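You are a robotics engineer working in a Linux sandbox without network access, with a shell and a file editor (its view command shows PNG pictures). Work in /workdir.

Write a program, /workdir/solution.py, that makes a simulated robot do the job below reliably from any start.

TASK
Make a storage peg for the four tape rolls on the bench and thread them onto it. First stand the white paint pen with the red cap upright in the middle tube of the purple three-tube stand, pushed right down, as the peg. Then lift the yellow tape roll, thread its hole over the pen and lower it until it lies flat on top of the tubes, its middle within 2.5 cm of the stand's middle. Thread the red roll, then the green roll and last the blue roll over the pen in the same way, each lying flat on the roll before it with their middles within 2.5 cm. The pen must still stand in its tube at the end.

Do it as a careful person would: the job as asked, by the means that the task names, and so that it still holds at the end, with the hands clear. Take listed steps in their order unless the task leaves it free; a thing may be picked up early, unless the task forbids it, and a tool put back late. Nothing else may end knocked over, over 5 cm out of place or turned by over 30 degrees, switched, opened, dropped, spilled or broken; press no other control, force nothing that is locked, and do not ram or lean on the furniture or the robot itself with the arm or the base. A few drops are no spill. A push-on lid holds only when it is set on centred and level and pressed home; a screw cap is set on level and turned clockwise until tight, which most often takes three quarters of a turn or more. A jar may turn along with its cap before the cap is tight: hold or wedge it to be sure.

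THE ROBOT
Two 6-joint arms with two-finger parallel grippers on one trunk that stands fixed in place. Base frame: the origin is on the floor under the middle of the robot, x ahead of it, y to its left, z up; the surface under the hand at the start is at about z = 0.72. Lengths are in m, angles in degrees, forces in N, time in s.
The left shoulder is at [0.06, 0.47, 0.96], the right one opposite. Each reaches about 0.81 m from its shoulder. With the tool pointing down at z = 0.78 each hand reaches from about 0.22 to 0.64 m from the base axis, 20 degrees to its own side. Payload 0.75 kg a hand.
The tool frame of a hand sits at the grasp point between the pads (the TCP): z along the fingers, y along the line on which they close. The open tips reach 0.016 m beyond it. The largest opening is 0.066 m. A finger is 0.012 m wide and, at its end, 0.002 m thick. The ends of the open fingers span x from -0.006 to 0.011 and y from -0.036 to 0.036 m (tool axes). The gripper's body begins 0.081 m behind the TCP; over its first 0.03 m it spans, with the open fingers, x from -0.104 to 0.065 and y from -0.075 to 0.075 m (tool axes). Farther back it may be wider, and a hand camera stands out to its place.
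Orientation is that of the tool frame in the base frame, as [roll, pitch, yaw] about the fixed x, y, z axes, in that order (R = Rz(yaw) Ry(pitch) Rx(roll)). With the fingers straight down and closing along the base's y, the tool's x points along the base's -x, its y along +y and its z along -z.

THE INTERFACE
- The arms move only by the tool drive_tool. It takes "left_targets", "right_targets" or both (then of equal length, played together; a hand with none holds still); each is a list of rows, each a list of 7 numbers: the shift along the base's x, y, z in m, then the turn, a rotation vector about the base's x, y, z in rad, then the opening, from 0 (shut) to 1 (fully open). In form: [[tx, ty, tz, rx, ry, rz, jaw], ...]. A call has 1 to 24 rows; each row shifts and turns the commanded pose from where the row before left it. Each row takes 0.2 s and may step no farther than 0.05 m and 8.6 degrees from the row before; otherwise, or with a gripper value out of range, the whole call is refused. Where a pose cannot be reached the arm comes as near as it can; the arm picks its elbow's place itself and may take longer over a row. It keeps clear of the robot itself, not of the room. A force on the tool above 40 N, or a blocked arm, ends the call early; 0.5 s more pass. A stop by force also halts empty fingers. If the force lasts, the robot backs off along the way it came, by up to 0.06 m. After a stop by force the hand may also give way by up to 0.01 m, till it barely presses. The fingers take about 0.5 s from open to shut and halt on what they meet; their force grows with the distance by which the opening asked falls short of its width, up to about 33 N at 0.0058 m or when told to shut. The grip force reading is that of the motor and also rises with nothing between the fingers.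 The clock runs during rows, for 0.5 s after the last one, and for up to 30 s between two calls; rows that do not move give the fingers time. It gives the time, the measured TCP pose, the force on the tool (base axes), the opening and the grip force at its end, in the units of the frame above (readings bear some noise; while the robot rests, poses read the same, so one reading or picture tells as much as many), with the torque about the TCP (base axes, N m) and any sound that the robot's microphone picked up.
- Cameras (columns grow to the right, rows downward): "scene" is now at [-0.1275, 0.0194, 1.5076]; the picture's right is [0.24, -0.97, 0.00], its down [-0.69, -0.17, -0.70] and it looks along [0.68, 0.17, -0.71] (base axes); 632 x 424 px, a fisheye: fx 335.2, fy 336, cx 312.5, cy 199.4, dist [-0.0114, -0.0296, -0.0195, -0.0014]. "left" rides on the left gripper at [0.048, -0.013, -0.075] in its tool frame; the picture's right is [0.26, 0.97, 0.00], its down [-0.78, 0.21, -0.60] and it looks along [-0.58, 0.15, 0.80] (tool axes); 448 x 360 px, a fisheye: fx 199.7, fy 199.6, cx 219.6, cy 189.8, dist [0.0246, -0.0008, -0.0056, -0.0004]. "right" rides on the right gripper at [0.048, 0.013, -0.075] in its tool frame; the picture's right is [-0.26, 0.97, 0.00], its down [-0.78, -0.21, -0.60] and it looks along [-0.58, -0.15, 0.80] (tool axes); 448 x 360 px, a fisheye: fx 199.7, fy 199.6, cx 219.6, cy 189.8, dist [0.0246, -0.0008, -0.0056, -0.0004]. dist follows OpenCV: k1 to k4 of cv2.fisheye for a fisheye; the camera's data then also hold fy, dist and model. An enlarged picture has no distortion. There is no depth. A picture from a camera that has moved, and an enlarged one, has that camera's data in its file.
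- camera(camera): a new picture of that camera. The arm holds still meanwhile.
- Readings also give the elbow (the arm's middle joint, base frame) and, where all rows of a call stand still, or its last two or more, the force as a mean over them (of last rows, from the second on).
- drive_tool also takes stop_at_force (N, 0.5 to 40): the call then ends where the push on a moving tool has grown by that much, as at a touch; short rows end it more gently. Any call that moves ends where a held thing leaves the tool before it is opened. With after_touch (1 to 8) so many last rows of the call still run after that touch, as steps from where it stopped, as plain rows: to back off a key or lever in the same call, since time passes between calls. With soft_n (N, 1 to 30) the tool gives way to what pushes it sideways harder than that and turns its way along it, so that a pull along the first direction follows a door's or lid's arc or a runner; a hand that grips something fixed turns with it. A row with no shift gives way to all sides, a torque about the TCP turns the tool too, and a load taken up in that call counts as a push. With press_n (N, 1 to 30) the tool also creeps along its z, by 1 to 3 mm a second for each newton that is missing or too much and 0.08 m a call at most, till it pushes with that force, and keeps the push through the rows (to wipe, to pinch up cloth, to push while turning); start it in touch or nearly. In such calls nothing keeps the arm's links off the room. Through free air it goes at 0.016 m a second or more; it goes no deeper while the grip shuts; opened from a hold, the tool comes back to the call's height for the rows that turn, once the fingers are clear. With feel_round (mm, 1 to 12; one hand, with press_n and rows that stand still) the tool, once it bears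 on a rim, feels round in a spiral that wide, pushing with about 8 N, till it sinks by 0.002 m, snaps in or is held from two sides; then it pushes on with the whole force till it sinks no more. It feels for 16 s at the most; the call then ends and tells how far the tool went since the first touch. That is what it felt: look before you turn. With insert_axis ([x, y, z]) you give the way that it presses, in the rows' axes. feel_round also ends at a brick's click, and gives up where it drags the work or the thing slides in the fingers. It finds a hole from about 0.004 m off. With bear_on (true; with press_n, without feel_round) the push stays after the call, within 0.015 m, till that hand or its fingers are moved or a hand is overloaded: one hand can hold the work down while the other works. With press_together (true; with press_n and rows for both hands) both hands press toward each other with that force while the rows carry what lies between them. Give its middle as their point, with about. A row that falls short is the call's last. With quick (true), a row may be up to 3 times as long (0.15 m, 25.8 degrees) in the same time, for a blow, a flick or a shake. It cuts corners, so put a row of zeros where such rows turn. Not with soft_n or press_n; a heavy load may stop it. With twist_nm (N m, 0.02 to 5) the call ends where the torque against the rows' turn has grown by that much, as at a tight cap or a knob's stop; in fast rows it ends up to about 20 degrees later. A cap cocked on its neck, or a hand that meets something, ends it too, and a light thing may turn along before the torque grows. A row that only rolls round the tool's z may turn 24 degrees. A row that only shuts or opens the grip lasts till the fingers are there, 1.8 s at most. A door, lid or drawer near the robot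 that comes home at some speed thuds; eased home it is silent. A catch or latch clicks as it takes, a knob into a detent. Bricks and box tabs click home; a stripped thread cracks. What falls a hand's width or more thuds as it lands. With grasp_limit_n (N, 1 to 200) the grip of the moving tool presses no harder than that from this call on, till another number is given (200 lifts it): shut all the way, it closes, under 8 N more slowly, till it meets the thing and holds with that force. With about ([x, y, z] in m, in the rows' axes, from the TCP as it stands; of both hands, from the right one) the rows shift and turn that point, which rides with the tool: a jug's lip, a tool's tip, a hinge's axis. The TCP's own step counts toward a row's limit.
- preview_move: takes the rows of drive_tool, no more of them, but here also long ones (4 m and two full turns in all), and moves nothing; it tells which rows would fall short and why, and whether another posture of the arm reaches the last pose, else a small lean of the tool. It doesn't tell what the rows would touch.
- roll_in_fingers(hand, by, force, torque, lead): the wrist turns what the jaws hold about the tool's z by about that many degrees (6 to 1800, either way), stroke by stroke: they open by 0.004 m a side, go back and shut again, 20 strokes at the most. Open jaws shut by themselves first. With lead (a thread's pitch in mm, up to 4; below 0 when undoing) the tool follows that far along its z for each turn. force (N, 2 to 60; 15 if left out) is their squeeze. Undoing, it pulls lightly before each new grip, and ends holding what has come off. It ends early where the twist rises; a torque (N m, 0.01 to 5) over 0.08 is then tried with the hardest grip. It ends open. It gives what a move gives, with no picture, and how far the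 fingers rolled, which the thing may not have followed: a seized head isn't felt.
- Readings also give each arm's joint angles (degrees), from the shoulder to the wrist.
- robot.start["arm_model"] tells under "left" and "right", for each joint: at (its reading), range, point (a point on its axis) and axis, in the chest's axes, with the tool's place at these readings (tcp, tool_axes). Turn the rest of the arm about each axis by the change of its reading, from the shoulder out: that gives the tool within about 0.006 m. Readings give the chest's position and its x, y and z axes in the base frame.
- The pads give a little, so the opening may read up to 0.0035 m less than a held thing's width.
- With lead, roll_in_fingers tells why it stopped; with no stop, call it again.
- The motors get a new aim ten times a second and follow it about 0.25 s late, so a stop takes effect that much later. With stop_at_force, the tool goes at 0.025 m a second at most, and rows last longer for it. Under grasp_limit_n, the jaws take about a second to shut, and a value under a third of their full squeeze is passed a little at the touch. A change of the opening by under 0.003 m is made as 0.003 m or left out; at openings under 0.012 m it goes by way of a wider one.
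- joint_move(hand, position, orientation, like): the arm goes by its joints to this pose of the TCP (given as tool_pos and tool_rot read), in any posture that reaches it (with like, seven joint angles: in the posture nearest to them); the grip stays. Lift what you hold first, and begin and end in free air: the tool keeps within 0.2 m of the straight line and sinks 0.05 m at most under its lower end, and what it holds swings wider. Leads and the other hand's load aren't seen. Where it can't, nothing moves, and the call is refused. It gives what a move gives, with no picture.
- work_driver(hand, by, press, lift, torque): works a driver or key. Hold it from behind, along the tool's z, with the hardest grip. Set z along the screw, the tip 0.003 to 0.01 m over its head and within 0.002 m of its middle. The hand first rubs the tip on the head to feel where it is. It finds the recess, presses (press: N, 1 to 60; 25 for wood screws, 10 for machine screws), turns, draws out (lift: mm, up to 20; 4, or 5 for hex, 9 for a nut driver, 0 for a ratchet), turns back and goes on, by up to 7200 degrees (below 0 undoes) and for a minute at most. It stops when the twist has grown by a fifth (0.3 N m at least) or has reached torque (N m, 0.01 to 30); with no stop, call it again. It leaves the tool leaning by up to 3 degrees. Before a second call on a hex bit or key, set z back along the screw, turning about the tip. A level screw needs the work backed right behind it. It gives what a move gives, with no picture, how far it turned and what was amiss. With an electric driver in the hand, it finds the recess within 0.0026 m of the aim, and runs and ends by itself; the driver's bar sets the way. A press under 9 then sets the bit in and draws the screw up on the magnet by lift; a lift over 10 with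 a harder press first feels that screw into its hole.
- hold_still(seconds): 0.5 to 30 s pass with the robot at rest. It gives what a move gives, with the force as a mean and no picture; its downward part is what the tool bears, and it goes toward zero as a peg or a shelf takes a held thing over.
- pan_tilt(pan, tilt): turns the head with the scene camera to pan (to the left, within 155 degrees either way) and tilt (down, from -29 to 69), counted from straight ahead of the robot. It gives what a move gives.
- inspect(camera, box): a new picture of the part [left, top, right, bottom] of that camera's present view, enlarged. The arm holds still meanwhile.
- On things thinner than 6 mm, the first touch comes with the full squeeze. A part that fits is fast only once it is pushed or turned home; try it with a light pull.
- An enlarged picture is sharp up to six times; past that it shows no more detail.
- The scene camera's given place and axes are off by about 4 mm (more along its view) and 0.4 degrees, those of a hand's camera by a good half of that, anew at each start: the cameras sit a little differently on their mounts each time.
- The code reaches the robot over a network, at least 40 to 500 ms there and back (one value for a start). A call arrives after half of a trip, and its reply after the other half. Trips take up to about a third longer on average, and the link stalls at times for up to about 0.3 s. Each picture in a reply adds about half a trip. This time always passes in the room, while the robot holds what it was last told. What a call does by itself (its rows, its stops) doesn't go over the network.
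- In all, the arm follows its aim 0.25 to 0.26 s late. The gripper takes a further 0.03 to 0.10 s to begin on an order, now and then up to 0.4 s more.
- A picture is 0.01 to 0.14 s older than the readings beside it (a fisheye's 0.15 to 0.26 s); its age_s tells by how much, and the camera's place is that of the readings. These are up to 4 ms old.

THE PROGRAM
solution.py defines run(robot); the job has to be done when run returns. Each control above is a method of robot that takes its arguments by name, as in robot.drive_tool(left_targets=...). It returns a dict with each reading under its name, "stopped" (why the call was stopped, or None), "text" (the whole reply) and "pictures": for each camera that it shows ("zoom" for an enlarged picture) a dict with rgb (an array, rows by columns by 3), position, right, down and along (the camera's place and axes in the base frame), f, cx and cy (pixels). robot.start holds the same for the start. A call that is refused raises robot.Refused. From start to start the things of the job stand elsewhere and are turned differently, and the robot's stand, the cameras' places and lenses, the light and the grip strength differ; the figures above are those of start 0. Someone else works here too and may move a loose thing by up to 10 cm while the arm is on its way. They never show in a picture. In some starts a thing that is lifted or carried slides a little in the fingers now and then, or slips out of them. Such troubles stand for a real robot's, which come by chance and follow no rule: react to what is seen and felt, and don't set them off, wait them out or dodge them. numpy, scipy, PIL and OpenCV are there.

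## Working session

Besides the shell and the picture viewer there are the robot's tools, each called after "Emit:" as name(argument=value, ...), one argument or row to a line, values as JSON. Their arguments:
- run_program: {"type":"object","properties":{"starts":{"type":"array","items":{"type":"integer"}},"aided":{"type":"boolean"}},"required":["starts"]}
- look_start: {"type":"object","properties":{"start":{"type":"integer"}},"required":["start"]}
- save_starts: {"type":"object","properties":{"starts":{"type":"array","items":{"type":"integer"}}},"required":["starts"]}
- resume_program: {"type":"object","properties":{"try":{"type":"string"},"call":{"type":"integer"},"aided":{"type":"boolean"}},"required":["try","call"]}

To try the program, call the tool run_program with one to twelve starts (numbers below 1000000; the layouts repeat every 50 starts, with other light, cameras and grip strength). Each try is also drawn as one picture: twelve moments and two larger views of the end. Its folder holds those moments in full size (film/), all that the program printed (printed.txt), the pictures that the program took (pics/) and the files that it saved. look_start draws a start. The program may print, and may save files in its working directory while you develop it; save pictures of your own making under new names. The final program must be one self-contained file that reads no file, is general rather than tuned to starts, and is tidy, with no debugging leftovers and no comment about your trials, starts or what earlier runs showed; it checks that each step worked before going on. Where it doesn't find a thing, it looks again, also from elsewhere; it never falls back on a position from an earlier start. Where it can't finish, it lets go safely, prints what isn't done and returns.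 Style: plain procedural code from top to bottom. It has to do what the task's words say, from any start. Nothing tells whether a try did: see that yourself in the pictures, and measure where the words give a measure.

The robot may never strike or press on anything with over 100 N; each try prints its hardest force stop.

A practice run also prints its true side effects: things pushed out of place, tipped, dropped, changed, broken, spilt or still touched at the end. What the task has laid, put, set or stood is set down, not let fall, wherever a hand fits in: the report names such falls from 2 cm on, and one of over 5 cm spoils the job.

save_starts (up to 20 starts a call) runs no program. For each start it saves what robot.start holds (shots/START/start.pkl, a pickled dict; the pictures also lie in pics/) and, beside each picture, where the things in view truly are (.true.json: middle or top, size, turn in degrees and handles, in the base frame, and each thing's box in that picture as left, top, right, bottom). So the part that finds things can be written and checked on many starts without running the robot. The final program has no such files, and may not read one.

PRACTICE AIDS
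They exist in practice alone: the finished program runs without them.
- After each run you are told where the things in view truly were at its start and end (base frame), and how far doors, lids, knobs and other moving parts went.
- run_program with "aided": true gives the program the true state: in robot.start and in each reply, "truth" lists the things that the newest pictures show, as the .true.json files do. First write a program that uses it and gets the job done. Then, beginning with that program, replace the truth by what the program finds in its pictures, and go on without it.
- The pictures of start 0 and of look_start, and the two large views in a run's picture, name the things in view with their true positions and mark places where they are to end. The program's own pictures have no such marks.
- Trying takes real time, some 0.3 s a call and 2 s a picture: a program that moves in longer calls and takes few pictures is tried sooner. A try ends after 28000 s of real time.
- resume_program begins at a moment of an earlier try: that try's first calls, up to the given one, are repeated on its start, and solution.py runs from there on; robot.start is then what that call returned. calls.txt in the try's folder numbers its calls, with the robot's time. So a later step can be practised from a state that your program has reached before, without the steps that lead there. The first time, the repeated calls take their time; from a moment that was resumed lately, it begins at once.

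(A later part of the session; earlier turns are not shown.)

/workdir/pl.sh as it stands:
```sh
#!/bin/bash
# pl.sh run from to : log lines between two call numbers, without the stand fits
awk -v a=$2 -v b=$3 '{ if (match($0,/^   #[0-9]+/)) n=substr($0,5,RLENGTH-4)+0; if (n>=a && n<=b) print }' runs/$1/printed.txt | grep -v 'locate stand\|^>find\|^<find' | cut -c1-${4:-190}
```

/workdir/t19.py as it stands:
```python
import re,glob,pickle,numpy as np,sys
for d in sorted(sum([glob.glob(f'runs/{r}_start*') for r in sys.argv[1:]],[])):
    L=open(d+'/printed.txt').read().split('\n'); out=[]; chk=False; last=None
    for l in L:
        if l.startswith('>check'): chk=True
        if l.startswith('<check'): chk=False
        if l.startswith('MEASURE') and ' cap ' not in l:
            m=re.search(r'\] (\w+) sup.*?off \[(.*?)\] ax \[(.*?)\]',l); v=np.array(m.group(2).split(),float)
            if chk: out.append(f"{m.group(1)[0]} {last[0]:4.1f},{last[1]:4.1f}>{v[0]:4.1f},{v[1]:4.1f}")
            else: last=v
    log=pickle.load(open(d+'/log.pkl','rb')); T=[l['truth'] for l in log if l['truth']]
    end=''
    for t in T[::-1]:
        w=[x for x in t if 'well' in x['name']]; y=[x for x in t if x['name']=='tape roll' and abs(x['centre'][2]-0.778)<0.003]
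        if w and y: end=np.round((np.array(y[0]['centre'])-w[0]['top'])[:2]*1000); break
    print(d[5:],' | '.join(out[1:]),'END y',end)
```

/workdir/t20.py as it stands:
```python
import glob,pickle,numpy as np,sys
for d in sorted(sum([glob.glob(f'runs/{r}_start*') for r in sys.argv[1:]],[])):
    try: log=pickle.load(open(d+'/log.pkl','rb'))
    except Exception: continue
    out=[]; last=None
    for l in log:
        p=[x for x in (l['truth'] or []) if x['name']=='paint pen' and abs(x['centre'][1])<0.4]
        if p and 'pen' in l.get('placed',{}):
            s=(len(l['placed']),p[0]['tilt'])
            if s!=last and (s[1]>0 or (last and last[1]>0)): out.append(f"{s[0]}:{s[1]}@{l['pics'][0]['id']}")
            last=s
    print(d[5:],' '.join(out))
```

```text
   #225 t362.2 l n12 p[0.3345, 0.481, 0.99] q[-4, -20, 0, 125, 3, 66, -22] F[12.1, -0.7, 1.3] w0.0657
MEASURE [223, 224] blue sup 0.97 off [-1.  -6.2  0.1] ax [ 0.2 -0.1] dguess [-1.  -6.2  0.1] tilt 0 ERR [ 0.  -0.2  0.1]
MEASURE [223, 224] cap sup 0.97 off [-1.3 -0.3 -0.7] ax [-0.9  0. ] dguess [ 0.8 -0.4  0.5] TRUE [-2.  0. 61.] tilt 0 ERR [-1.1 -0.3 53.3]
<check [np.True_, True]
<put_in_place None
The pen stands in the middle tube with the four rolls round it.
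............................................................................................................................................................................................................................................................................................................
............................................................................................................................................................................................................................................................................................................
............................................................................................................................................................................................................................................................................................................
............................................................................................................................................................................................................................................................................................................
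............................................................................................................................................................................................................................................................................................................
EVENTS ['pen', 'yellow', 'red', 'green', 'blue'] ['rej-red#100', 'pick_up(red)#100'] real 714 cpu 13

start 61: the program ran to its end; ended at 263 s after 204 calls; force stops 0; side effects: none; picture: runs/036_start61/film.png
truly, at the start (base frame, m): paint pen middle [0.309, 0.03, 0.728], turned -90.0 degrees; paint pen stand middle well top [0.455, 0.09, 0.728], turned 90.0 degrees; tape roll middle [0.316, 0.23, 0.73], turned -174.0 degrees; assembly bench top [0.66, 0.0, 0.72], turned 0.0 degrees; tape roll middle [0.31, -0.042, 0.73], turned 5.0 degrees; tape roll middle [0.515, 0.269, 0.73], turned -40.0 degrees; masking tape middle [0.45, -0.2, 0.726], turned 0.0 degrees; paint pen cap middle [0.255, 0.03, 0.728], turned -90.0 degrees; paint pen stand middle [0.455, 0.09, 0.744], turned 90.0 degrees; idler wheel middle [0.562, -0.05, 0.729], turned -88.0 degrees; ball bearing middle [0.555, -0.135, 0.723], turned -92.0 degrees; paint pot cap middle [0.625, 0.275, 0.772], turned -92.0 degrees; printed mount middle [0.56, 0.165, 0.729], turned -88.0 degrees; printed vase middle [0.601, 0.421, 0.765], turned 20.0 degrees; paint pot middle [0.625, 0.275, 0.747], turned -92.0 degrees; ball bearing middle [0.595, -0.15, 0.723], turned -88.0 degrees
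truly, at the end (base frame, m): paint pen middle [0.453, 0.087, 0.789], turned 2.0 degrees; paint pen stand middle well top [0.455, 0.09, 0.728], turned 90.0 degrees; tape roll middle [0.46, 0.091, 0.778], turned -161.0 degrees; assembly bench top [0.66, 0.0, 0.72], turned 0.0 degrees; tape roll middle [0.46, 0.092, 0.798], turned -38.0 degrees; tape roll middle [0.459, 0.09, 0.818], turned -56.0 degrees; masking tape middle [0.453, 0.085, 0.834], turned 61.0 degrees; game turret middle [0.49, 0.65, 0.748], turned -95.0 degrees; game turret middle [0.43, 0.71, 0.748], turned -88.0 degrees; printed vase middle [0.602, 0.53, 0.765], turned 0.0 degrees; printed vase middle [0.601, 0.421, 0.765], turned 20.0 degrees; sponge middle [0.39, -0.73, 0.736]; leather key tag middle [0.58, -0.43, 0.722], turned -88.0 degrees; badge front middle [0.562, -0.335, 0.723], turned -88.0 degrees; paint pen middle [0.49, -0.711, 0.728], turned 0.0 degrees; test cube middle [0.58, -0.62, 0.73], turned -88.0 degrees
truly, parts that move: insert press power switch turns from 0 (shut) to 24 (open) degrees: -0 at the start, -0 to -0 on the way, -0 at the end; bench scale tare button slides from 0 (shut) to 3 (open) mm: -0 at the start, -0 to -0 on the way, -0 at the end; insert press ram slides from 0 (shut) to 58 (open) mm: -0 at the start, -0 to -0 on the way, -0 at the end
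  #200 t254.7 r n8 p[0.4677, 0.0491, 0.9063] q[55, 41, 0, 67, -20, 31, 29] F[8.6, 11.7, -7.1] w0.0167
<bring True
   #201 t259.2 r n19 p[0.3315, -0.4747, 1.002] q[-4, -22, 0, 124, 5, 68, -20] F[11.3, -0.4, 0.9] w0.0167
>check ['blue', 'left'] call 201
 [202] locate stand sup 0.99 [460.   98.8 721.8] ax[-0.6 -0.3 57.3] d[-0.1 -0.1  0.2  0.  -0.  -0. ]
 [203] locate stand sup 0.94 [463.4  86.6 727.4] ax[ 0.6  2.4 57.2] d[  3.4 -12.2   5.6  -2.7   1.3   1.5]
   #204 t262.6 l n11 p[0.3264, 0.4791, 0.9806] q[-4, -21, 0, 127, 4, 65, -21] F[13.2, 0.0, 1.4] w0.066
MEASURE [202, 203] blue sup 0.97 off [-2.3 -4.3  0. ] ax [ 0.1 -0.1] dguess [-2.3 -4.3  0. ] tilt 0 ERR [-0.3  0.7  0. ]
MEASURE [202, 203] cap sup 1.00 off [-1.9 -2.  -0.8] ax [-0.9 -0.6] dguess [1.1 0.7 0.1] TRUE [-2. -3. 61.] tilt 0 ERR [-1.6 -0.2 53.2]
<check [np.True_, True]
<put_in_place None
The pen stands in the middle tube with the four rolls round it.
............................................................................................................................................................................................................................................................................................................
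............................................................................................................................................................................................................................................................................................................
............................................................................................................................................................................................................................................................................................................
............................................................................................................................................................................................................................................................................................................
............................................................................................................................................................................................................................................................................................................
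EVENTS ['pen', 'yellow', 'red', 'green', 'blue'] [] real 598 cpu 12

start 63: the program ran to its end; ended at 265 s after 213 calls; force stops 0; side effects: none; picture: runs/036_start63/film.png
truly, at the start (base frame, m): paint pen middle [0.309, -0.07, 0.728], turned -90.0 degrees; paint pen stand middle well top [0.46, -0.086, 0.728], turned 90.0 degrees; tape roll middle [0.327, 0.157, 0.73], turned -98.0 degrees; assembly bench top [0.66, -0.1, 0.72], turned 0.0 degrees; tape roll middle [0.35, -0.25, 0.73], turned 0.0 degrees; tape roll middle [0.446, 0.256, 0.73], turned -9.0 degrees; masking tape middle [0.41, -0.381, 0.726], turned 90.0 degrees; paint pen cap middle [0.255, -0.07, 0.728], turned -90.0 degrees; paint pen stand middle [0.46, -0.086, 0.744], turned 90.0 degrees; printed mount middle [0.56, 0.065, 0.729], turned -88.0 degrees; ball bearing middle [0.555, -0.235, 0.723], turned -92.0 degrees; badge back middle [0.562, -0.35, 0.723], turned -88.0 degrees; idler wheel middle [0.562, -0.15, 0.729], turned -88.0 degrees; ball bearing middle [0.595, -0.25, 0.723], turned -88.0 degrees; paint pot cap middle [0.625, 0.175, 0.772], turned -92.0 degrees; printed mount middle [0.62, 0.07, 0.729], turned -95.0 degrees
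truly, at the end (base frame, m): paint pen middle [0.464, -0.083, 0.789], turned 160.0 degrees; paint pen stand middle well top [0.462, -0.084, 0.728], turned 90.0 degrees; tape roll middle [0.466, -0.088, 0.778], turned -65.0 degrees; assembly bench top [0.66, -0.1, 0.72], turned 0.0 degrees; tape roll middle [0.465, -0.088, 0.798], turned -4.0 degrees; tape roll middle [0.468, -0.077, 0.818], turned 3.0 degrees; masking tape middle [0.469, -0.089, 0.834], turned 99.0 degrees; game turret middle [0.43, 0.61, 0.748], turned -88.0 degrees; game turret middle [0.49, 0.55, 0.748], turned -95.0 degrees; badge front middle [0.562, -0.435, 0.723], turned -88.0 degrees; printed vase middle [0.602, 0.43, 0.765], turned 0.0 degrees; toy rocket middle [0.58, 0.57, 0.757], turned -95.0 degrees; leather key tag middle [0.58, -0.53, 0.722], turned -88.0 degrees; brass eyelet middle [0.55, -0.615, 0.722], turned -88.0 degrees; badge back middle [0.562, -0.35, 0.723], turned -88.0 degrees; toy rocket middle [0.55, 0.67, 0.757], turned -88.0 degrees
truly, parts that move: insert press power switch turns from 0 (shut) to 24 (open) degrees: -0 at the start, -0 to -0 on the way, -0 at the end
09 t258.3 r n8 p[0.5043, -0.1061, 0.8989] q[29, 31, 0, 87, 51, 41, -80] F[-2.5, 0.3, -9.8] w0.0173
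<bring True
   #210 t261.5 r n13 p[0.3332, -0.4785, 0.9954] q[-4, -22, 0, 125, 3, 66, -21] F[13.6, -0.4, 1.8] w0.0173
>check ['blue', 'left'] call 210
 [211] locate stand sup 0.96 [464.3 -86.9 723.9] ax[-0.4  0.4 57.3] d[ 0.2 -0.1 -0.2 -0.  -0.  -0.1]
 [212] locate stand sup 0.88 [448.4 -88.1 718.5] ax[ 4.2  0.5 57.1] d[-15.9  -1.2  -5.3  -0.    4.6   1.2]
   #213 t265.0 l n12 p[0.3267, 0.4812, 0.9876] q[-5, -22, 0, 127, 4, 66, -22] F[10.9, 0.0, 2.0] w0.0659
MEASURE [211, 212] blue sup 0.98 off [ 7.5 -5.8  0.2] ax [0.2 0.3] dguess [ 7.5 -5.8  0.2] tilt 0 ERR [ 0.5 -0.8  0.2]
MEASURE [211, 212] cap sup 0.93 off [ 3.1 -0.2 -0.8] ax [-0.9  0.7] dguess [ 1.5 -0.1 -0.1] TRUE [ 2.  1. 61.] tilt 0 ERR [-0.6  0.2 53.2]
<check [np.True_, True]
<put_in_place None
The pen stands in the middle tube with the four rolls round it.
............................................................................................................................................................................................................................................................................................................
............................................................................................................................................................................................................................................................................................................
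............................................................................................................................................................................................................................................................................................................
............................................................................................................................................................................................................................................................................................................
............................................................................................................................................................................................................................................................................................................
EVENTS ['pen', 'yellow', 'red', 'green', 'blue'] [] real 547 cpu 13

start 66: the program ran to its end; ended at 362 s after 243 calls; force stops 0; side effects: none; picture: runs/036_start66/film.png
truly, at the start (base frame, m): paint pen middle [0.259, 0.03, 0.728], turned -90.0 degrees; paint pen stand middle well top [0.409, -0.039, 0.728], turned 90.0 degrees; tape roll middle [0.303, 0.244, 0.73], turned -91.0 degrees; assembly bench top [0.61, 0.0, 0.72], turned 0.0 degrees; tape roll middle [0.3, -0.15, 0.73], turned 0.0 degrees; tape roll middle [0.35, 0.369, 0.73], turned -148.0 degrees; masking tape middle [0.418, -0.207, 0.726], turned -91.0 degrees; paint pen stand middle [0.409, -0.039, 0.744], turned 90.0 degrees; idler wheel middle [0.512, -0.05, 0.729], turned -88.0 degrees; paint pen cap middle [0.205, 0.03, 0.728], turned -90.0 degrees; printed mount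 middle [0.51, 0.165, 0.729], turned -88.0 degrees; ball bearing middle [0.505, -0.135, 0.723], turned -92.0 degrees; brass insert middle [0.505, 0.095, 0.726], turned -92.0 degrees; paint pot cap middle [0.575, 0.275, 0.772], turned -92.0 degrees; ball bearing middle [0.545, -0.15, 0.723], turned -88.0 degrees; printed mount middle [0.57, 0.17, 0.729], turned -95.0 degrees
truly, at the end (base frame, m): paint pen middle [0.405, -0.038, 0.789], turned 4.0 degrees; paint pen stand middle well top [0.408, -0.039, 0.728], turned 90.0 degrees; tape roll middle [0.412, -0.037, 0.778], turned -58.0 degrees; assembly bench top [0.61, 0.0, 0.72], turned 0.0 degrees; tape roll middle [0.414, -0.04, 0.798], turned -7.0 degrees; tape roll middle [0.409, -0.035, 0.818], turned -150.0 degrees; masking tape middle [0.412, -0.042, 0.834], turned 8.0 degrees; game turret middle [0.44, 0.65, 0.748], turned -95.0 degrees; printed vase middle [0.552, 0.53, 0.765], turned 0.0 degrees; printed vase middle [0.551, 0.421, 0.765], turned 20.0 degrees; game turret middle [0.38, 0.71, 0.748], turned -88.0 degrees; leather key tag middle [0.53, -0.43, 0.722], turned -88.0 degrees; badge front middle [0.512, -0.335, 0.723], turned -88.0 degrees; test cube middle [0.53, -0.62, 0.73], turned -88.0 degrees; sponge middle [0.34, -0.73, 0.736]; paint pen middle [0.44, -0.711, 0.728], turned 0.0 degrees
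truly, parts that move: insert press power switch turns from 0 (shut) to 24 (open) degrees: -0 at the start, -0 to -0 on the way, -0 at the end
240 t357.8 r n13 p[0.3328, -0.477, 0.9939] q[-3, -22, 0, 125, 3, 66, -20] F[11.8, 0.2, 1.7] w0.0173
>check ['blue', 'left'] call 240
 [241] locate stand sup 0.99 [398.  -42.2 715.5] ax[-0.2  0.5 57.3] d[ 0.1 -0.1 -0.1 -0.  -0.  -0. ]
 [242] locate stand sup 0.98 [403.6 -39.3 718.2] ax[ 0.1 -0.2 57.3] d[ 5.6  2.9  2.7  0.7  0.3 -1.7]
   #243 t361.5 l n11 p[0.3287, 0.4788, 0.9844] q[-4, -21, 0, 126, 4, 66, -21] F[9.9, 0.3, 0.1] w0.0659
MEASURE [241, 242] blue sup 0.88 off [ 4.4 -3.1 -0. ] ax [0.9 0.3] dguess [ 4.4 -3.1 -0. ] tilt 0 ERR [ 0.4 -0.1 -0. ]
MEASURE [241, 242] cap sup 0.88 off [-2.9  1.1  0.2] ax [-0.5  0.4] dguess [ 0.8  0.1 -0. ] TRUE [-3.  1. 61.] tilt 0 ERR [-0.9  1.  54.2]
<check [np.True_, True]
<put_in_place None
The pen stands in the middle tube with the four rolls round it.
............................................................................................................................................................................................................................................................................................................
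............................................................................................................................................................................................................................................................................................................
............................................................................................................................................................................................................................................................................................................
............................................................................................................................................................................................................................................................................................................
............................................................................................................................................................................................................................................................................................................
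EVENTS ['pen', 'yellow', 'red', 'green', 'blue'] ['rej-pen#9', 'rej-pen#10', 'rej-pen#11', 'rej-pen#14', 'rej-pen#15', 'rej-pen#16', 'lay_down(left)#44', 'shift_over(pen)#44'] real 723 cpu 15

start 88: the program ran to its end; ended at 326 s after 251 calls; force stops 0; side effects: none; picture: runs/036_start88/film.png
truly, at the start (base frame, m): paint pen middle [0.259, -0.02, 0.728], turned -90.0 degrees; paint pen stand middle well top [0.373, 0.014, 0.728], turned 90.0 degrees; tape roll middle [0.296, 0.189, 0.73], turned -68.0 degrees; assembly bench top [0.61, -0.05, 0.72], turned 0.0 degrees; tape roll middle [0.333, -0.192, 0.73], turned 179.0 degrees; tape roll middle [0.417, 0.34, 0.73], turned -127.0 degrees; masking tape middle [0.358, -0.309, 0.726], turned -175.0 degrees; paint pen stand middle [0.373, 0.014, 0.744], turned 90.0 degrees; paint pot cap middle [0.575, 0.225, 0.772], turned -92.0 degrees; paint pen cap middle [0.205, -0.02, 0.728], turned -90.0 degrees; idler wheel middle [0.512, -0.1, 0.729], turned -88.0 degrees; printed mount middle [0.51, 0.115, 0.729], turned -88.0 degrees; paint pot middle [0.575, 0.225, 0.747], turned -92.0 degrees; ball bearing middle [0.505, -0.185, 0.723], turned -92.0 degrees; paint pot cap middle [0.625, 0.195, 0.772], turned -88.0 degrees; printed vase middle [0.551, 0.371, 0.765], turned 20.0 degrees
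truly, at the end (base frame, m): paint pen middle [0.369, 0.011, 0.789], turned 173.0 degrees; paint pen stand middle well top [0.371, 0.013, 0.728], turned 90.0 degrees; tape roll middle [0.375, 0.012, 0.778], turned -72.0 degrees; assembly bench top [0.61, -0.05, 0.72], turned 0.0 degrees; tape roll middle [0.376, 0.008, 0.798], turned -172.0 degrees; tape roll middle [0.378, 0.013, 0.818], turned -139.0 degrees; masking tape middle [0.373, 0.007, 0.834], turned -166.0 degrees; game turret middle [0.44, 0.6, 0.748], turned -95.0 degrees; game turret middle [0.38, 0.66, 0.748], turned -88.0 degrees; printed vase middle [0.552, 0.48, 0.765], turned 0.0 degrees; printed vase middle [0.551, 0.371, 0.765], turned 20.0 degrees; leather key tag middle [0.53, -0.48, 0.722], turned -88.0 degrees; badge front middle [0.512, -0.385, 0.723], turned -88.0 degrees; toy rocket middle [0.53, 0.62, 0.757], turned -95.0 degrees; leather key tag middle [0.58, -0.475, 0.722], turned -95.0 degrees; badge back middle [0.512, -0.3, 0.723], turned -88.0 degrees
truly, parts that move: insert press power switch turns from 0 (shut) to 24 (open) degrees: -0 at the start, -0 to -0 on the way, -0 at the end
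74] F[-2.2, 0.6, -7.9] w0.0165
<bring True
   #248 t322.0 r n15 p[0.335, -0.4726, 0.9984] q[-2, -22, 0, 124, 2, 66, -19] F[12.7, 0.1, 3.3] w0.0165
>check ['blue', 'left'] call 248
 [249] locate stand sup 0.97 [372.3  17.5 717.3] ax[-0.7 -0.  57.3] d[-0.  -0.   0.1  0.  -0.  -0. ]
 [250] locate stand sup 0.97 [361.2   9.3 717.2] ax[ 1.6  0.1 57.3] d[-11.1  -8.2  -0.1  -0.1   2.3  -0.2]
   #251 t325.9 l n13 p[0.328, 0.4779, 0.9819] q[-4, -21, 0, 127, 4, 65, -21] F[12.7, 0.0, 3.0] w0.0659
MEASURE [249, 250] blue sup 0.84 off [ 3.3 -5.6 -0.4] ax [ 0.6 -0.3] dguess [ 3.3 -5.6 -0.4] tilt 0 ERR [ 1.3  0.4 -0.4]
MEASURE [249, 250] cap sup 0.89 off [-1.7 -1.9  0. ] ax [-0.9 -0.2] dguess [ 0.1  0.2 -0.3] TRUE [-2. -2. 61.] tilt 0 ERR [-1.5 -0.4 54. ]
<check [np.True_, True]
<put_in_place None
The pen stands in the middle tube with the four rolls round it.
............................................................................................................................................................................................................................................................................................................
............................................................................................................................................................................................................................................................................................................
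............................................................................................................................................................................................................................................................................................................
............................................................................................................................................................................................................................................................................................................
............................................................................................................................................................................................................................................................................................................
EVENTS ['pen', 'yellow', 'red', 'green', 'blue'] ['rej-pen#9', 'rej-pen#10', 'lay_down(right)#35', 'shift_over(pen)#35'] real 683 cpu 16

start 89: the program ran to its end; ended at 303 s after 268 calls; force stops 0; side effects: blue tape tipped; picture: runs/036_start89/film.png
truly, at the start (base frame, m): paint pen middle [0.359, 0.08, 0.728], turned -90.0 degrees; paint pen stand middle well top [0.471, 0.132, 0.728], turned 90.0 degrees; tape roll middle [0.39, 0.284, 0.73], turned 124.0 degrees; assembly bench top [0.71, 0.05, 0.72], turned 0.0 degrees; tape roll middle [0.405, -0.084, 0.73], turned -95.0 degrees; tape roll middle [0.543, 0.307, 0.73], turned 100.0 degrees; masking tape middle [0.395, -0.221, 0.726], turned 88.0 degrees; paint pen cap middle [0.305, 0.08, 0.728], turned -90.0 degrees; paint pen stand middle [0.471, 0.132, 0.744], turned 90.0 degrees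; printed mount middle [0.61, 0.215, 0.729], turned -88.0 degrees; paint pot cap middle [0.675, 0.325, 0.772], turned -92.0 degrees; paint pot middle [0.675, 0.325, 0.747], turned -92.0 degrees; printed vase middle [0.651, 0.471, 0.765], turned 20.0 degrees; printed mount middle [0.67, 0.22, 0.729], turned -95.0 degrees; ball bearing middle [0.605, -0.085, 0.723], turned -92.0 degrees; idler wheel middle [0.612, 0.0, 0.729], turned -88.0 degrees
truly, at the end (base frame, m): paint pen stand middle well top [0.472, 0.132, 0.728], turned 90.0 degrees; assembly bench top [0.71, 0.05, 0.72], turned 0.0 degrees; tape roll middle [0.504, 0.138, 0.792], turned -160.0 degrees; tape roll middle [0.507, 0.134, 0.812], turned 65.0 degrees; masking tape middle [0.479, 0.121, 0.821], turned 129.0 degrees; sponge middle [0.44, -0.68, 0.736]; paint pen middle [0.54, -0.661, 0.728], turned 0.0 degrees; game turret middle [0.54, 0.7, 0.748], turned -95.0 degrees; printed vase middle [0.651, 0.471, 0.765], turned 20.0 degrees; game turret middle [0.48, 0.76, 0.748], turned -88.0 degrees; test cube middle [0.63, -0.57, 0.73], turned -88.0 degrees; printed vase middle [0.652, 0.58, 0.765], turned 0.0 degrees; paint pen cap middle [0.54, -0.715, 0.729], turned 0.0 degrees; paint pen cap middle [0.488, 0.127, 0.843], turned 14.0 degrees; leather key tag middle [0.63, -0.38, 0.722], turned -88.0 degrees; paint pot cap middle [0.675, 0.325, 0.772], turned -92.0 degrees
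truly, parts that move: insert press power switch turns from 0 (shut) to 24 (open) degrees: -0 at the start, -0 to -0 on the way, -0 at the end; bench scale tare button slides from 0 (shut) to 3 (open) mm: -0 at the start, -0 to -0 on the way, -0 at the end
0.4 -2.9 56.3] d[ 1.2  4.6  0.8  3.3 10.4  4.8]
 [263] locate blue sup 0.04 REJECTED [531.8 -19.3 727.5] ax[ 0.2  0.3 57.3] d[ 2.   0.3  1.5 -0.3  0.2 -0.6]
 [264] locate blue sup 0.04 REJECTED [493.4  23.1 730.1] ax[-0.3  0.2 57.3] d[ 5.2 -1.4  4.1 -0.2 -0.3  3.5]
   #265 t302.2 l n3 p[0.3327, 0.4771, 0.9763] q[-4, -19, 0, 126, 4, 64, -20] F[13.2, 0.2, 3.2] w0.0657
 [267] locate blue sup 0.22 REJECTED [551.9 137.6 726.5] ax[-5.8 -1.6 57. ] d[ 3.1 -1.4  0.5  1.4 -5.9  3. ]
 [268] locate blue sup 0.09 REJECTED [785.7 586.  723.4] ax[ 2.4 -1.1 57.2] d[-6.2  0.6 -2.6  1.2  2.4  1.1]
<find False
<put_in_place it was not found
Stopped at the blue roll: it was not found.
Not done: blue
............................................................................................................................................................................................................................................................................................................
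............................................................................................................................................................................................................................................................................................................
............................................................................................................................................................................................................................................................................................................
............................................................................................................................................................................................................................................................................................................
............................................................................................................................................................................................................................................................................................................
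EVENTS ['pen', 'yellow', 'red', 'green'] ['rej-blue#229', 'check(blue)#231', 'check(blue)#235', 'rej-blue#239', 'rej-blue#240', 'rej-blue#246', 'rej-blue#253', 'rej-blue#254', 'rej-blue#258', 'rej-blue#262', 'rej-blue#263', 'rej-blue#264', 'rej-blue#267', 'rej-blue#268', 'find(blue)#268'] real 718 cpu 17
```

```bash
cd /workdir && python3 t19.py 036; python3 t20.py 036; grep -n "MEASURE" runs/036_start89/printed.txt | cut -c1-170 | tail -32; ./pl.sh 036_start89 196 236 200
```

```text
036_start50 y  4.1, 2.6> 4.1, 2.0 | r  5.0, 4.3> 5.1, 3.5 | g  3.7, 4.8> 2.6, 3.9 | b  2.7,-4.8> 0.3,-2.8 END y [4. 2.]
036_start53 y  5.3, 2.2> 2.1, 5.1 | r  5.8, 4.9> 6.0, 4.8 | g  5.8, 4.9>-5.1,73.6 | g  7.0, 5.8> 6.5, 5.6 | b  1.2,-5.7> 1.5,-5.7 END y [2. 5.]
036_start56 y -1.4,-0.8>-67.3,51.1 | y  4.9,-0.9> 4.6,-0.8 | r  5.5,-4.2> 5.3,-4.0 | g  6.7, 2.9> 6.3, 2.7 | b  4.0,-4.2> 3.5,-3.9 END y [ 4. -1.]
036_start59 y  7.1, 1.9> 7.1, 1.8 | r  6.6, 5.5> 5.9, 4.8 | g  6.1, 4.4> 4.1, 4.2 | b  1.5,-5.1>-0.4,-4.9 END y [7. 2.]
036_start60 y  2.4, 3.2> 2.3, 3.0 | r  5.3,-4.5> 5.2,-4.4 | g  1.3, 5.5> 1.0, 5.0 | b  1.0,-5.7>-1.0,-6.2 END y [2. 3.]
036_start61 y  4.9, 2.4> 5.0, 1.7 | r  5.1, 1.6> 5.4, 2.0 | g  4.5, 0.8> 4.1, 0.1 | b -0.9,-4.3>-2.3,-4.3 END y [5. 1.]
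036_start63 y  6.1,-3.7> 5.7,-4.0 | r  5.6,-3.9> 5.3,-4.1 | g  5.6, 6.3> 4.2, 6.2 | b  6.7,-6.3> 7.5,-5.8 END y [ 4. -4.]
036_start66 y  3.6, 2.4> 3.8, 1.9 | r  5.7,-2.3> 5.7,-1.5 | g  1.3, 5.2> 1.2, 4.0 | b  4.5,-2.8> 4.4,-3.1 END y [4. 2.]
036_start88 y  4.7,-0.5> 4.1,-0.5 | r  5.6,-4.9> 5.8,-4.3 | g  6.6, 1.0> 7.3, 0.7 | b  4.3,-5.6> 3.3,-5.6 END y [ 4. -1.]
036_start89 y  7.1, 3.0> 7.3, 2.4 | r  6.0, 7.2> 5.8, 8.3 | g  8.6, 6.3> 8.2, 4.9 | b  1.5,-4.6> 8.7,-10.6 | b  1.5,-4.6> 8.9,-10.4 END y [7. 2.]
036_start50 
036_start53 
036_start56 
036_start59 
036_start60 
036_start61 
036_start63 
036_start66 
036_start88 
036_start89 4:10@229
52:MEASURE [40, 41] pen sup 0.74 off [ 1.9 -0.5 61.6] ax [-0.9  0.6] dguess [-0.1  0.7  0.7] TRUE [  2.   0. 122.] tilt 1 ERR [-1.1  0.1  1.1]
56:MEASURE [43, 44] pen sup 0.79 off [ 0.4  1.5 50.9] ax [ 0.1 -0.2] dguess [-1.4 -0.7  0.1] TRUE [  1.   1. 112.] tilt 0 ERR [-0.6  0.4  0.4]
60:MEASURE [46, 47] pen sup 0.85 off [ 1.4 -1.1 44. ] ax [-0.7 -0.4] dguess [ 1.7  1.7 -1.7] TRUE [  1.  -3. 106.] tilt 0 ERR [-0.4  1.5 -0.5]
65:MEASURE [50, 51] pen sup 0.81 off [ 0.9 -2.6 64.7] ax [0.2 0.8] dguess [ 0.2 -1.7  0.7] TRUE [  3.  -2. 127.] tilt 1 ERR [-1.9  0.3 -0.8]
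69:MEASURE [53, 54] pen sup 0.80 off [ 2.7  0.2 60.5] ax [-0.6  0.4] dguess [-0.7  0.3  0.5] TRUE [  3.   0. 122.] tilt 0 ERR [-1.   0.7 -0. ]
73:MEASURE [56, 57] pen sup 0.74 off [-0.2  0.2 53.1] ax [-0.4 -0.2] dguess [-1.3 -0.4  1.2] TRUE [  0.   0. 114.] tilt 0 ERR [-0.7  0.   0.6]
77:MEASURE [59, 60] pen sup 0.81 off [-1.5 -0.1 44.2] ax [ 0.4 -0.1] dguess [ 0.5  0.6 -1.8] TRUE [  0.   0. 106.] tilt 1 ERR [-1.  -0.2 -0.3]
81:MEASURE [62, 63] pen sup 0.80 off [ 1.4  1.  28. ] ax [-0.1 -0.3] dguess [ 1.   0.6 -0.8] TRUE [ 2.  0. 90.] tilt 1 ERR [-0.6  0.7 -0.5]
88:MEASURE [68, 69] pen sup 0.67 off [ 1.7  0.6 -0.3] ax [-0.1 -0. ] dguess [-1.  -0.1 -0.2] TRUE [ 2.  0. 61.] tilt 0 ERR [-0.4  0.6  0.2]
101:MEASURE [76, 77] pen sup 0.76 off [ 1.6  1.3 -0.9] ax [-0.   0.1] dguess [ 1.6  1.3 -0.9] TRUE [ 2.  1. 61.] tilt 0 ERR [-0.5  0.4 -0.4]
132:MEASURE [97, 98] yellow sup 0.79 off [  7.1  12.2 146.4] ax [-0.7  3. ] dguess [ 6.3 12.7  8.6] tilt 3 ERR [0.1 1.2 0.4]
137:MEASURE [101, 102] yellow sup 0.70 off [  2.6   2.1 117.3] ax [-0.1 -0.1] dguess [ 0.9 -0.2 -0.5] tilt 0 ERR [1.6 1.1 1.3]
142:MEASURE [105, 106] yellow sup 0.70 off [5.4 3.9 3. ] ax [-0.1 -1.1] dguess [-1.4  1.8 -3.3] tilt 1 ERR [-0.6 -0.1  0. ]
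146:MEASURE [108, 109] yellow sup 0.77 off [7.1 3.  1.9] ax [ 0.4 -0.1] dguess [ 0.4  0.4 -0.2] tilt 0 ERR [ 0.1  1.  -0.1]
157:MEASURE [114, 115] yellow sup 0.87 off [7.3 2.4 0.1] ax [0.1 0.3] dguess [7.3 2.4 0.1] tilt 0 ERR [0.3 0.4 0.1]
158:MEASURE [114, 115] cap sup 0.99 off [ 2.7  1.4 -1. ] ax [-0.5  0.1] dguess [ 1.1  0.1 -0.1] TRUE [  2.   1. 115.] tilt 0 ERR [-0.4  0.5 -1. ]
189:MEASURE [135, 136] red sup 0.81 off [  7.    3.3 134.3] ax [2.5 3.8] dguess [ 6.   8.3 10.1] tilt 4 ERR [0.  0.3 0.2]
196:MEASURE [141, 142] red sup 0.77 off [6.  7.2 2.6] ax [ 0.4 -1.3] dguess [ 0.7  1.9 -2.9] tilt 2 ERR [0.  0.2 0.6]
207:MEASURE [147, 148] red sup 0.91 off [5.8 8.3 0.2] ax [0.4 0.5] dguess [5.8 8.3 0.2] tilt 0 ERR [-0.2  0.3  0.2]
208:MEASURE [147, 148] cap sup 0.84 off [ 2.5  1.2 -0.6] ax [-0.7  0.1] dguess [-0.3 -0.1  0.4] TRUE [  2.   1. 115.] tilt 0 ERR [-0.9  0.5 -0.6]
239:MEASURE [168, 169] green sup 0.78 off [  8.7   8.5 113.5] ax [0.7 3.5] dguess [ 5.   8.4 10.7] tilt 3 ERR [-0.3  0.5  0.5]
243:MEASURE [171, 172] green sup 0.68 off [ 2.3  1.6 80.3] ax [0.2 0.1] dguess [ 1.8  0.3 -0.8] tilt 0 ERR [2.3 0.6 1.3]
248:MEASURE [175, 176] green sup 0.78 off [4.8 7.5 4.3] ax [ 0.2 -0.6] dguess [-1.2  1.6 -2.8] tilt 1 ERR [-0.2  0.5 -0.7]
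252:MEASURE [178, 179] green sup 0.75 off [8.6 6.3 0.3] ax [ 0.1 -0.5] dguess [1.1 0.9 0.3] tilt 0 ERR [ 0.6  1.3 -0.7]
264:MEASURE [185, 186] green sup 0.95 off [8.2 4.9 0.2] ax [0.3 0.3] dguess [8.2 4.9 0.2] tilt 0 ERR [0.2 0.9 0.2]
265:MEASURE [185, 186] cap sup 0.93 off [ 1.7  1.5 -0. ] ax [-0.5 -0.1] dguess [-0.8  0.2  0.5] TRUE [  2.   1. 115.] tilt 0 ERR [-1.3  0.3 -0. ]
300:MEASURE [210, 211] blue sup 0.68 off [-2.5  9.8 63.9] ax [-2.9  7.6] dguess [-1.5  7.8 -4.8] tilt 8 ERR [ 0.5  0.8 -0.1]
305:MEASURE [214, 215] blue sup 0.66 off [-2.4  2.4 59.9] ax [0.5 0.1] dguess [-3.   1.3 -4.4] tilt 0 ERR [0.6 0.4 0.9]
310:MEASURE [218, 219] blue sup 0.65 off [ 2.9 -4.8  8.3] ax [ 0.1 -0.1] dguess [-1.8  1.1  0.2] tilt 0 ERR [0.9 0.2 0.3]
315:MEASURE [222, 223] blue sup 0.75 off [ 1.5 -4.6  0.3] ax [ 0.2 -0.7] dguess [-0.9  0.2 -0.2] tilt 1 ERR [0.5 0.4 0.3]
327:MEASURE [229, 230] blue sup 0.41 REJECTED off [  8.7 -10.6 -13.4] ax [-26.8 -12.8] dguess [  8.7 -10.6 -13.4] tilt 49 ERR [ 1.7  0.4 -0.4]
334:MEASURE [233, 234] blue sup 0.56 off [  8.9 -10.4 -14.2] ax [-30.7 -13.2] dguess [  8.9 -10.4 -14.2] tilt 49 ERR [ 1.9  0.6 -1.2]
   #197 t225.0 r n1 p[0.3479, -0.2699, 0.7547] q[58, 35, 0, 122, -63, 52, 153] F[3.5, 8.4, -8.3] w0.0659
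 [198] locate blue sup 0.98 [ 386.8 -243.5  715.4] ax[ 1.8 -4.7 57.1] d[ 2.1 -0.8  4.8 -0.4  0.  -3. ]
   #199 t226.3 r n2 p[0.3481, -0.2703, 0.7548] q[58, 35, 0, 122, -63, 52, 153] F[0.5, 5.1, -8.8] w0.034
   #200 t227.4 r n3 p[0.3612, -0.2692, 0.7457] q[57, 37, 0, 121, -67, 51, 156] F[-5.9, -6.6, 6.8] w0.034
   #201 t228.2 r n1 p[0.3605, -0.2749, 0.7412] q[56, 38, 0, 121, -67, 50, 156] F[0.0, 2.8, 4.3] w0.034
   #202 t229.8 r n5 p[0.3586, -0.278, 0.7321] q[56, 39, 0, 121, -68, 50, 157] F[-3.4, -2.5, 8.0] w0.034 press
   #203 t231.5 r n5 p[0.3586, -0.2783, 0.7294] q[56, 40, 0, 121, -69, 50, 158] F[-8.7, -5.8, 12.2] w0.0332 press
   #204 t233.1 r n5 p[0.3585, -0.2783, 0.7294] q[56, 40, 0, 121, -69, 50, 158] F[-7.6, -5.0, 12.7] w0.0332 press
   #205 t233.8 r n1 p[0.3581, -0.2788, 0.7297] q[56, 40, 0, 121, -68, 50, 158] F[5.1, 10.3, -7.6] w0.0344
   #206 t235.0 r n2 p[0.3565, -0.2812, 0.7301] q[56, 40, 0, 121, -68, 50, 157] F[4.0, 6.4, 0.0] w0.0057
<pick_up True
>bring ['blue', 'right'] call 206
   #207 t240.5 r n24 p[0.4162, -0.1297, 0.932] q[56, 22, 0, 91, -38, 60, 87] F[-6.6, -7.2, 1.1] w0.0057
   #208 t243.7 r n13 p[0.4954, 0.1038, 0.9178] q[56, 54, 0, 42, -18, 39, 25] F[-15.2, -20.7, 0.4] w0.0057
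>lower ['blue', 'right'] call 208
   #209 t246.5 l n11 p[0.4422, 0.2442, 0.9532] q[15, 6, 0, 116, 57, 44, -92] F[-12.2, 4.9, 1.6] w0.0657
MEASURE [210, 211] blue sup 0.68 off [-2.5  9.8 63.9] ax [-2.9  7.6] dguess [-1.5  7.8 -4.8] tilt 8 ERR [ 0.5  0.8 -0.1]
   #212 t248.1 r n2 p[0.5022, 0.0927, 0.9081] q[53, 51, 0, 52, -11, 28, 25] F[17.1, 24.8, -4.1] w0.0057
   #213 t248.8 r n1 p[0.5002, 0.0933, 0.9115] q[53, 50, 0, 54, -10, 26, 24] F[16.9, 25.5, -4.3] w0.0057
MEASURE [214, 215] blue sup 0.66 off [-2.4  2.4 59.9] ax [0.5 0.1] dguess [-3.   1.3 -4.4] tilt 0 ERR [0.6 0.4 0.9]
   #216 t251.5 r n8 p[0.5054, 0.0844, 0.8653] q[52, 52, 0, 59, -12, 17, 25] F[1.8, 4.0, 5.2] w0.0057
   #217 t252.2 r n1 p[0.5068, 0.0848, 0.86] q[52, 53, 0, 58, -14, 18, 26] F[-12.8, -20.6, 2.6] w0.0057
MEASURE [218, 219] blue sup 0.65 off [ 2.9 -4.8  8.3] ax [ 0.1 -0.1] dguess [-1.8  1.1  0.2] tilt 0 ERR [0.9 0.2 0.3]
   #220 t253.7 r n2 p[0.508, 0.087, 0.8565] q[52, 54, 0, 57, -15, 17, 28] F[2.7, 2.7, 5.7] w0.0057
   #221 t254.5 r n1 p[0.5063, 0.0846, 0.8516] q[52, 54, 0, 58, -15, 17, 28] F[11.2, 17.4, 4.4] w0.0057
MEASURE [222, 223] blue sup 0.75 off [ 1.5 -4.6  0.3] ax [ 0.2 -0.7] dguess [-0.9  0.2 -0.2] tilt 1 ERR [0.5 0.4 0.3]
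<lower True
   #224 t255.9 r n2 p[0.5064, 0.0831, 0.849] q[52, 54, 0, 58, -15, 17, 28] F[6.6, 8.4, 3.7] w0.0095
   #225 t256.9 r n2 p[0.5063, 0.0819, 0.8478] q[52, 54, 0, 58, -15, 17, 28] F[1.6, 3.9, 3.2] w0.0126
   #226 t258.0 r n2 p[0.5067, 0.0807, 0.8472] q[52, 54, 0, 59, -16, 17, 28] F[0.3, -1.6, 3.5] w0.0174
   #227 t260.0 r n7 p[0.5011, 0.0741, 0.8968] q[52, 48, 0, 61, -12, 21, 24] F[16.1, 18.4, -5.3] w0.0176
<bring True
   #228 t264.4 r n19 p[0.3309, -0.4748, 1.0021] q[-4, -22, 0, 124, 5, 68, -21] F[11.5, 0.4, 0.9] w0.0176
>check ['blue', 'left'] call 228
   #231 t267.5 l n11 p[0.329, 0.4802, 0.9806] q[-4, -21, 0, 127, 4, 65, -21] F[14.3, -0.1, 1.4] w0.0657
MEASURE [229, 230] blue sup 0.41 REJECTED off [  8.7 -10.6 -13.4] ax [-26.8 -12.8] dguess [  8.7 -10.6 -13.4] tilt 49 ERR [ 1.7  0.4 -0.4]
<check [False, False]
>check ['blue', 'right'] call 231
   #232 t270.8 r n13 p[0.4413, 0.0214, 0.945] q[47, 31, 0, 77, 30, 33, -42] F[-9.7, -10.1, 1.3] w0.0659
   #235 t274.7 r n14 p[0.3304, -0.4773, 0.9905] q[-4, -22, 0, 126, 4, 66, -21] F[12.5, -0.1, 0.8] w0.0659
MEASURE [233, 234] blue sup 0.56 off [  8.9 -10.4 -14.2] ax [-30.7 -13.2] dguess [  8.9 -10.4 -14.2] tilt 49 ERR [ 1.9  0.6 -1.2]
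<check [False, False]
 [239] locate blue sup 0.23 REJECTED [551.6 137.6 726.8] ax[-5.6 -2.  57. ] d[ 2.8 -1.3  0.8  2.  -5.6  0.5]
 [240] locate blue sup 0.07 REJECTED [786.2 586.2 723.6] ax[ 0.8  0.2 57.3] d[-5.7  0.8 -2.4 -0.2  0.8  2.1]
```

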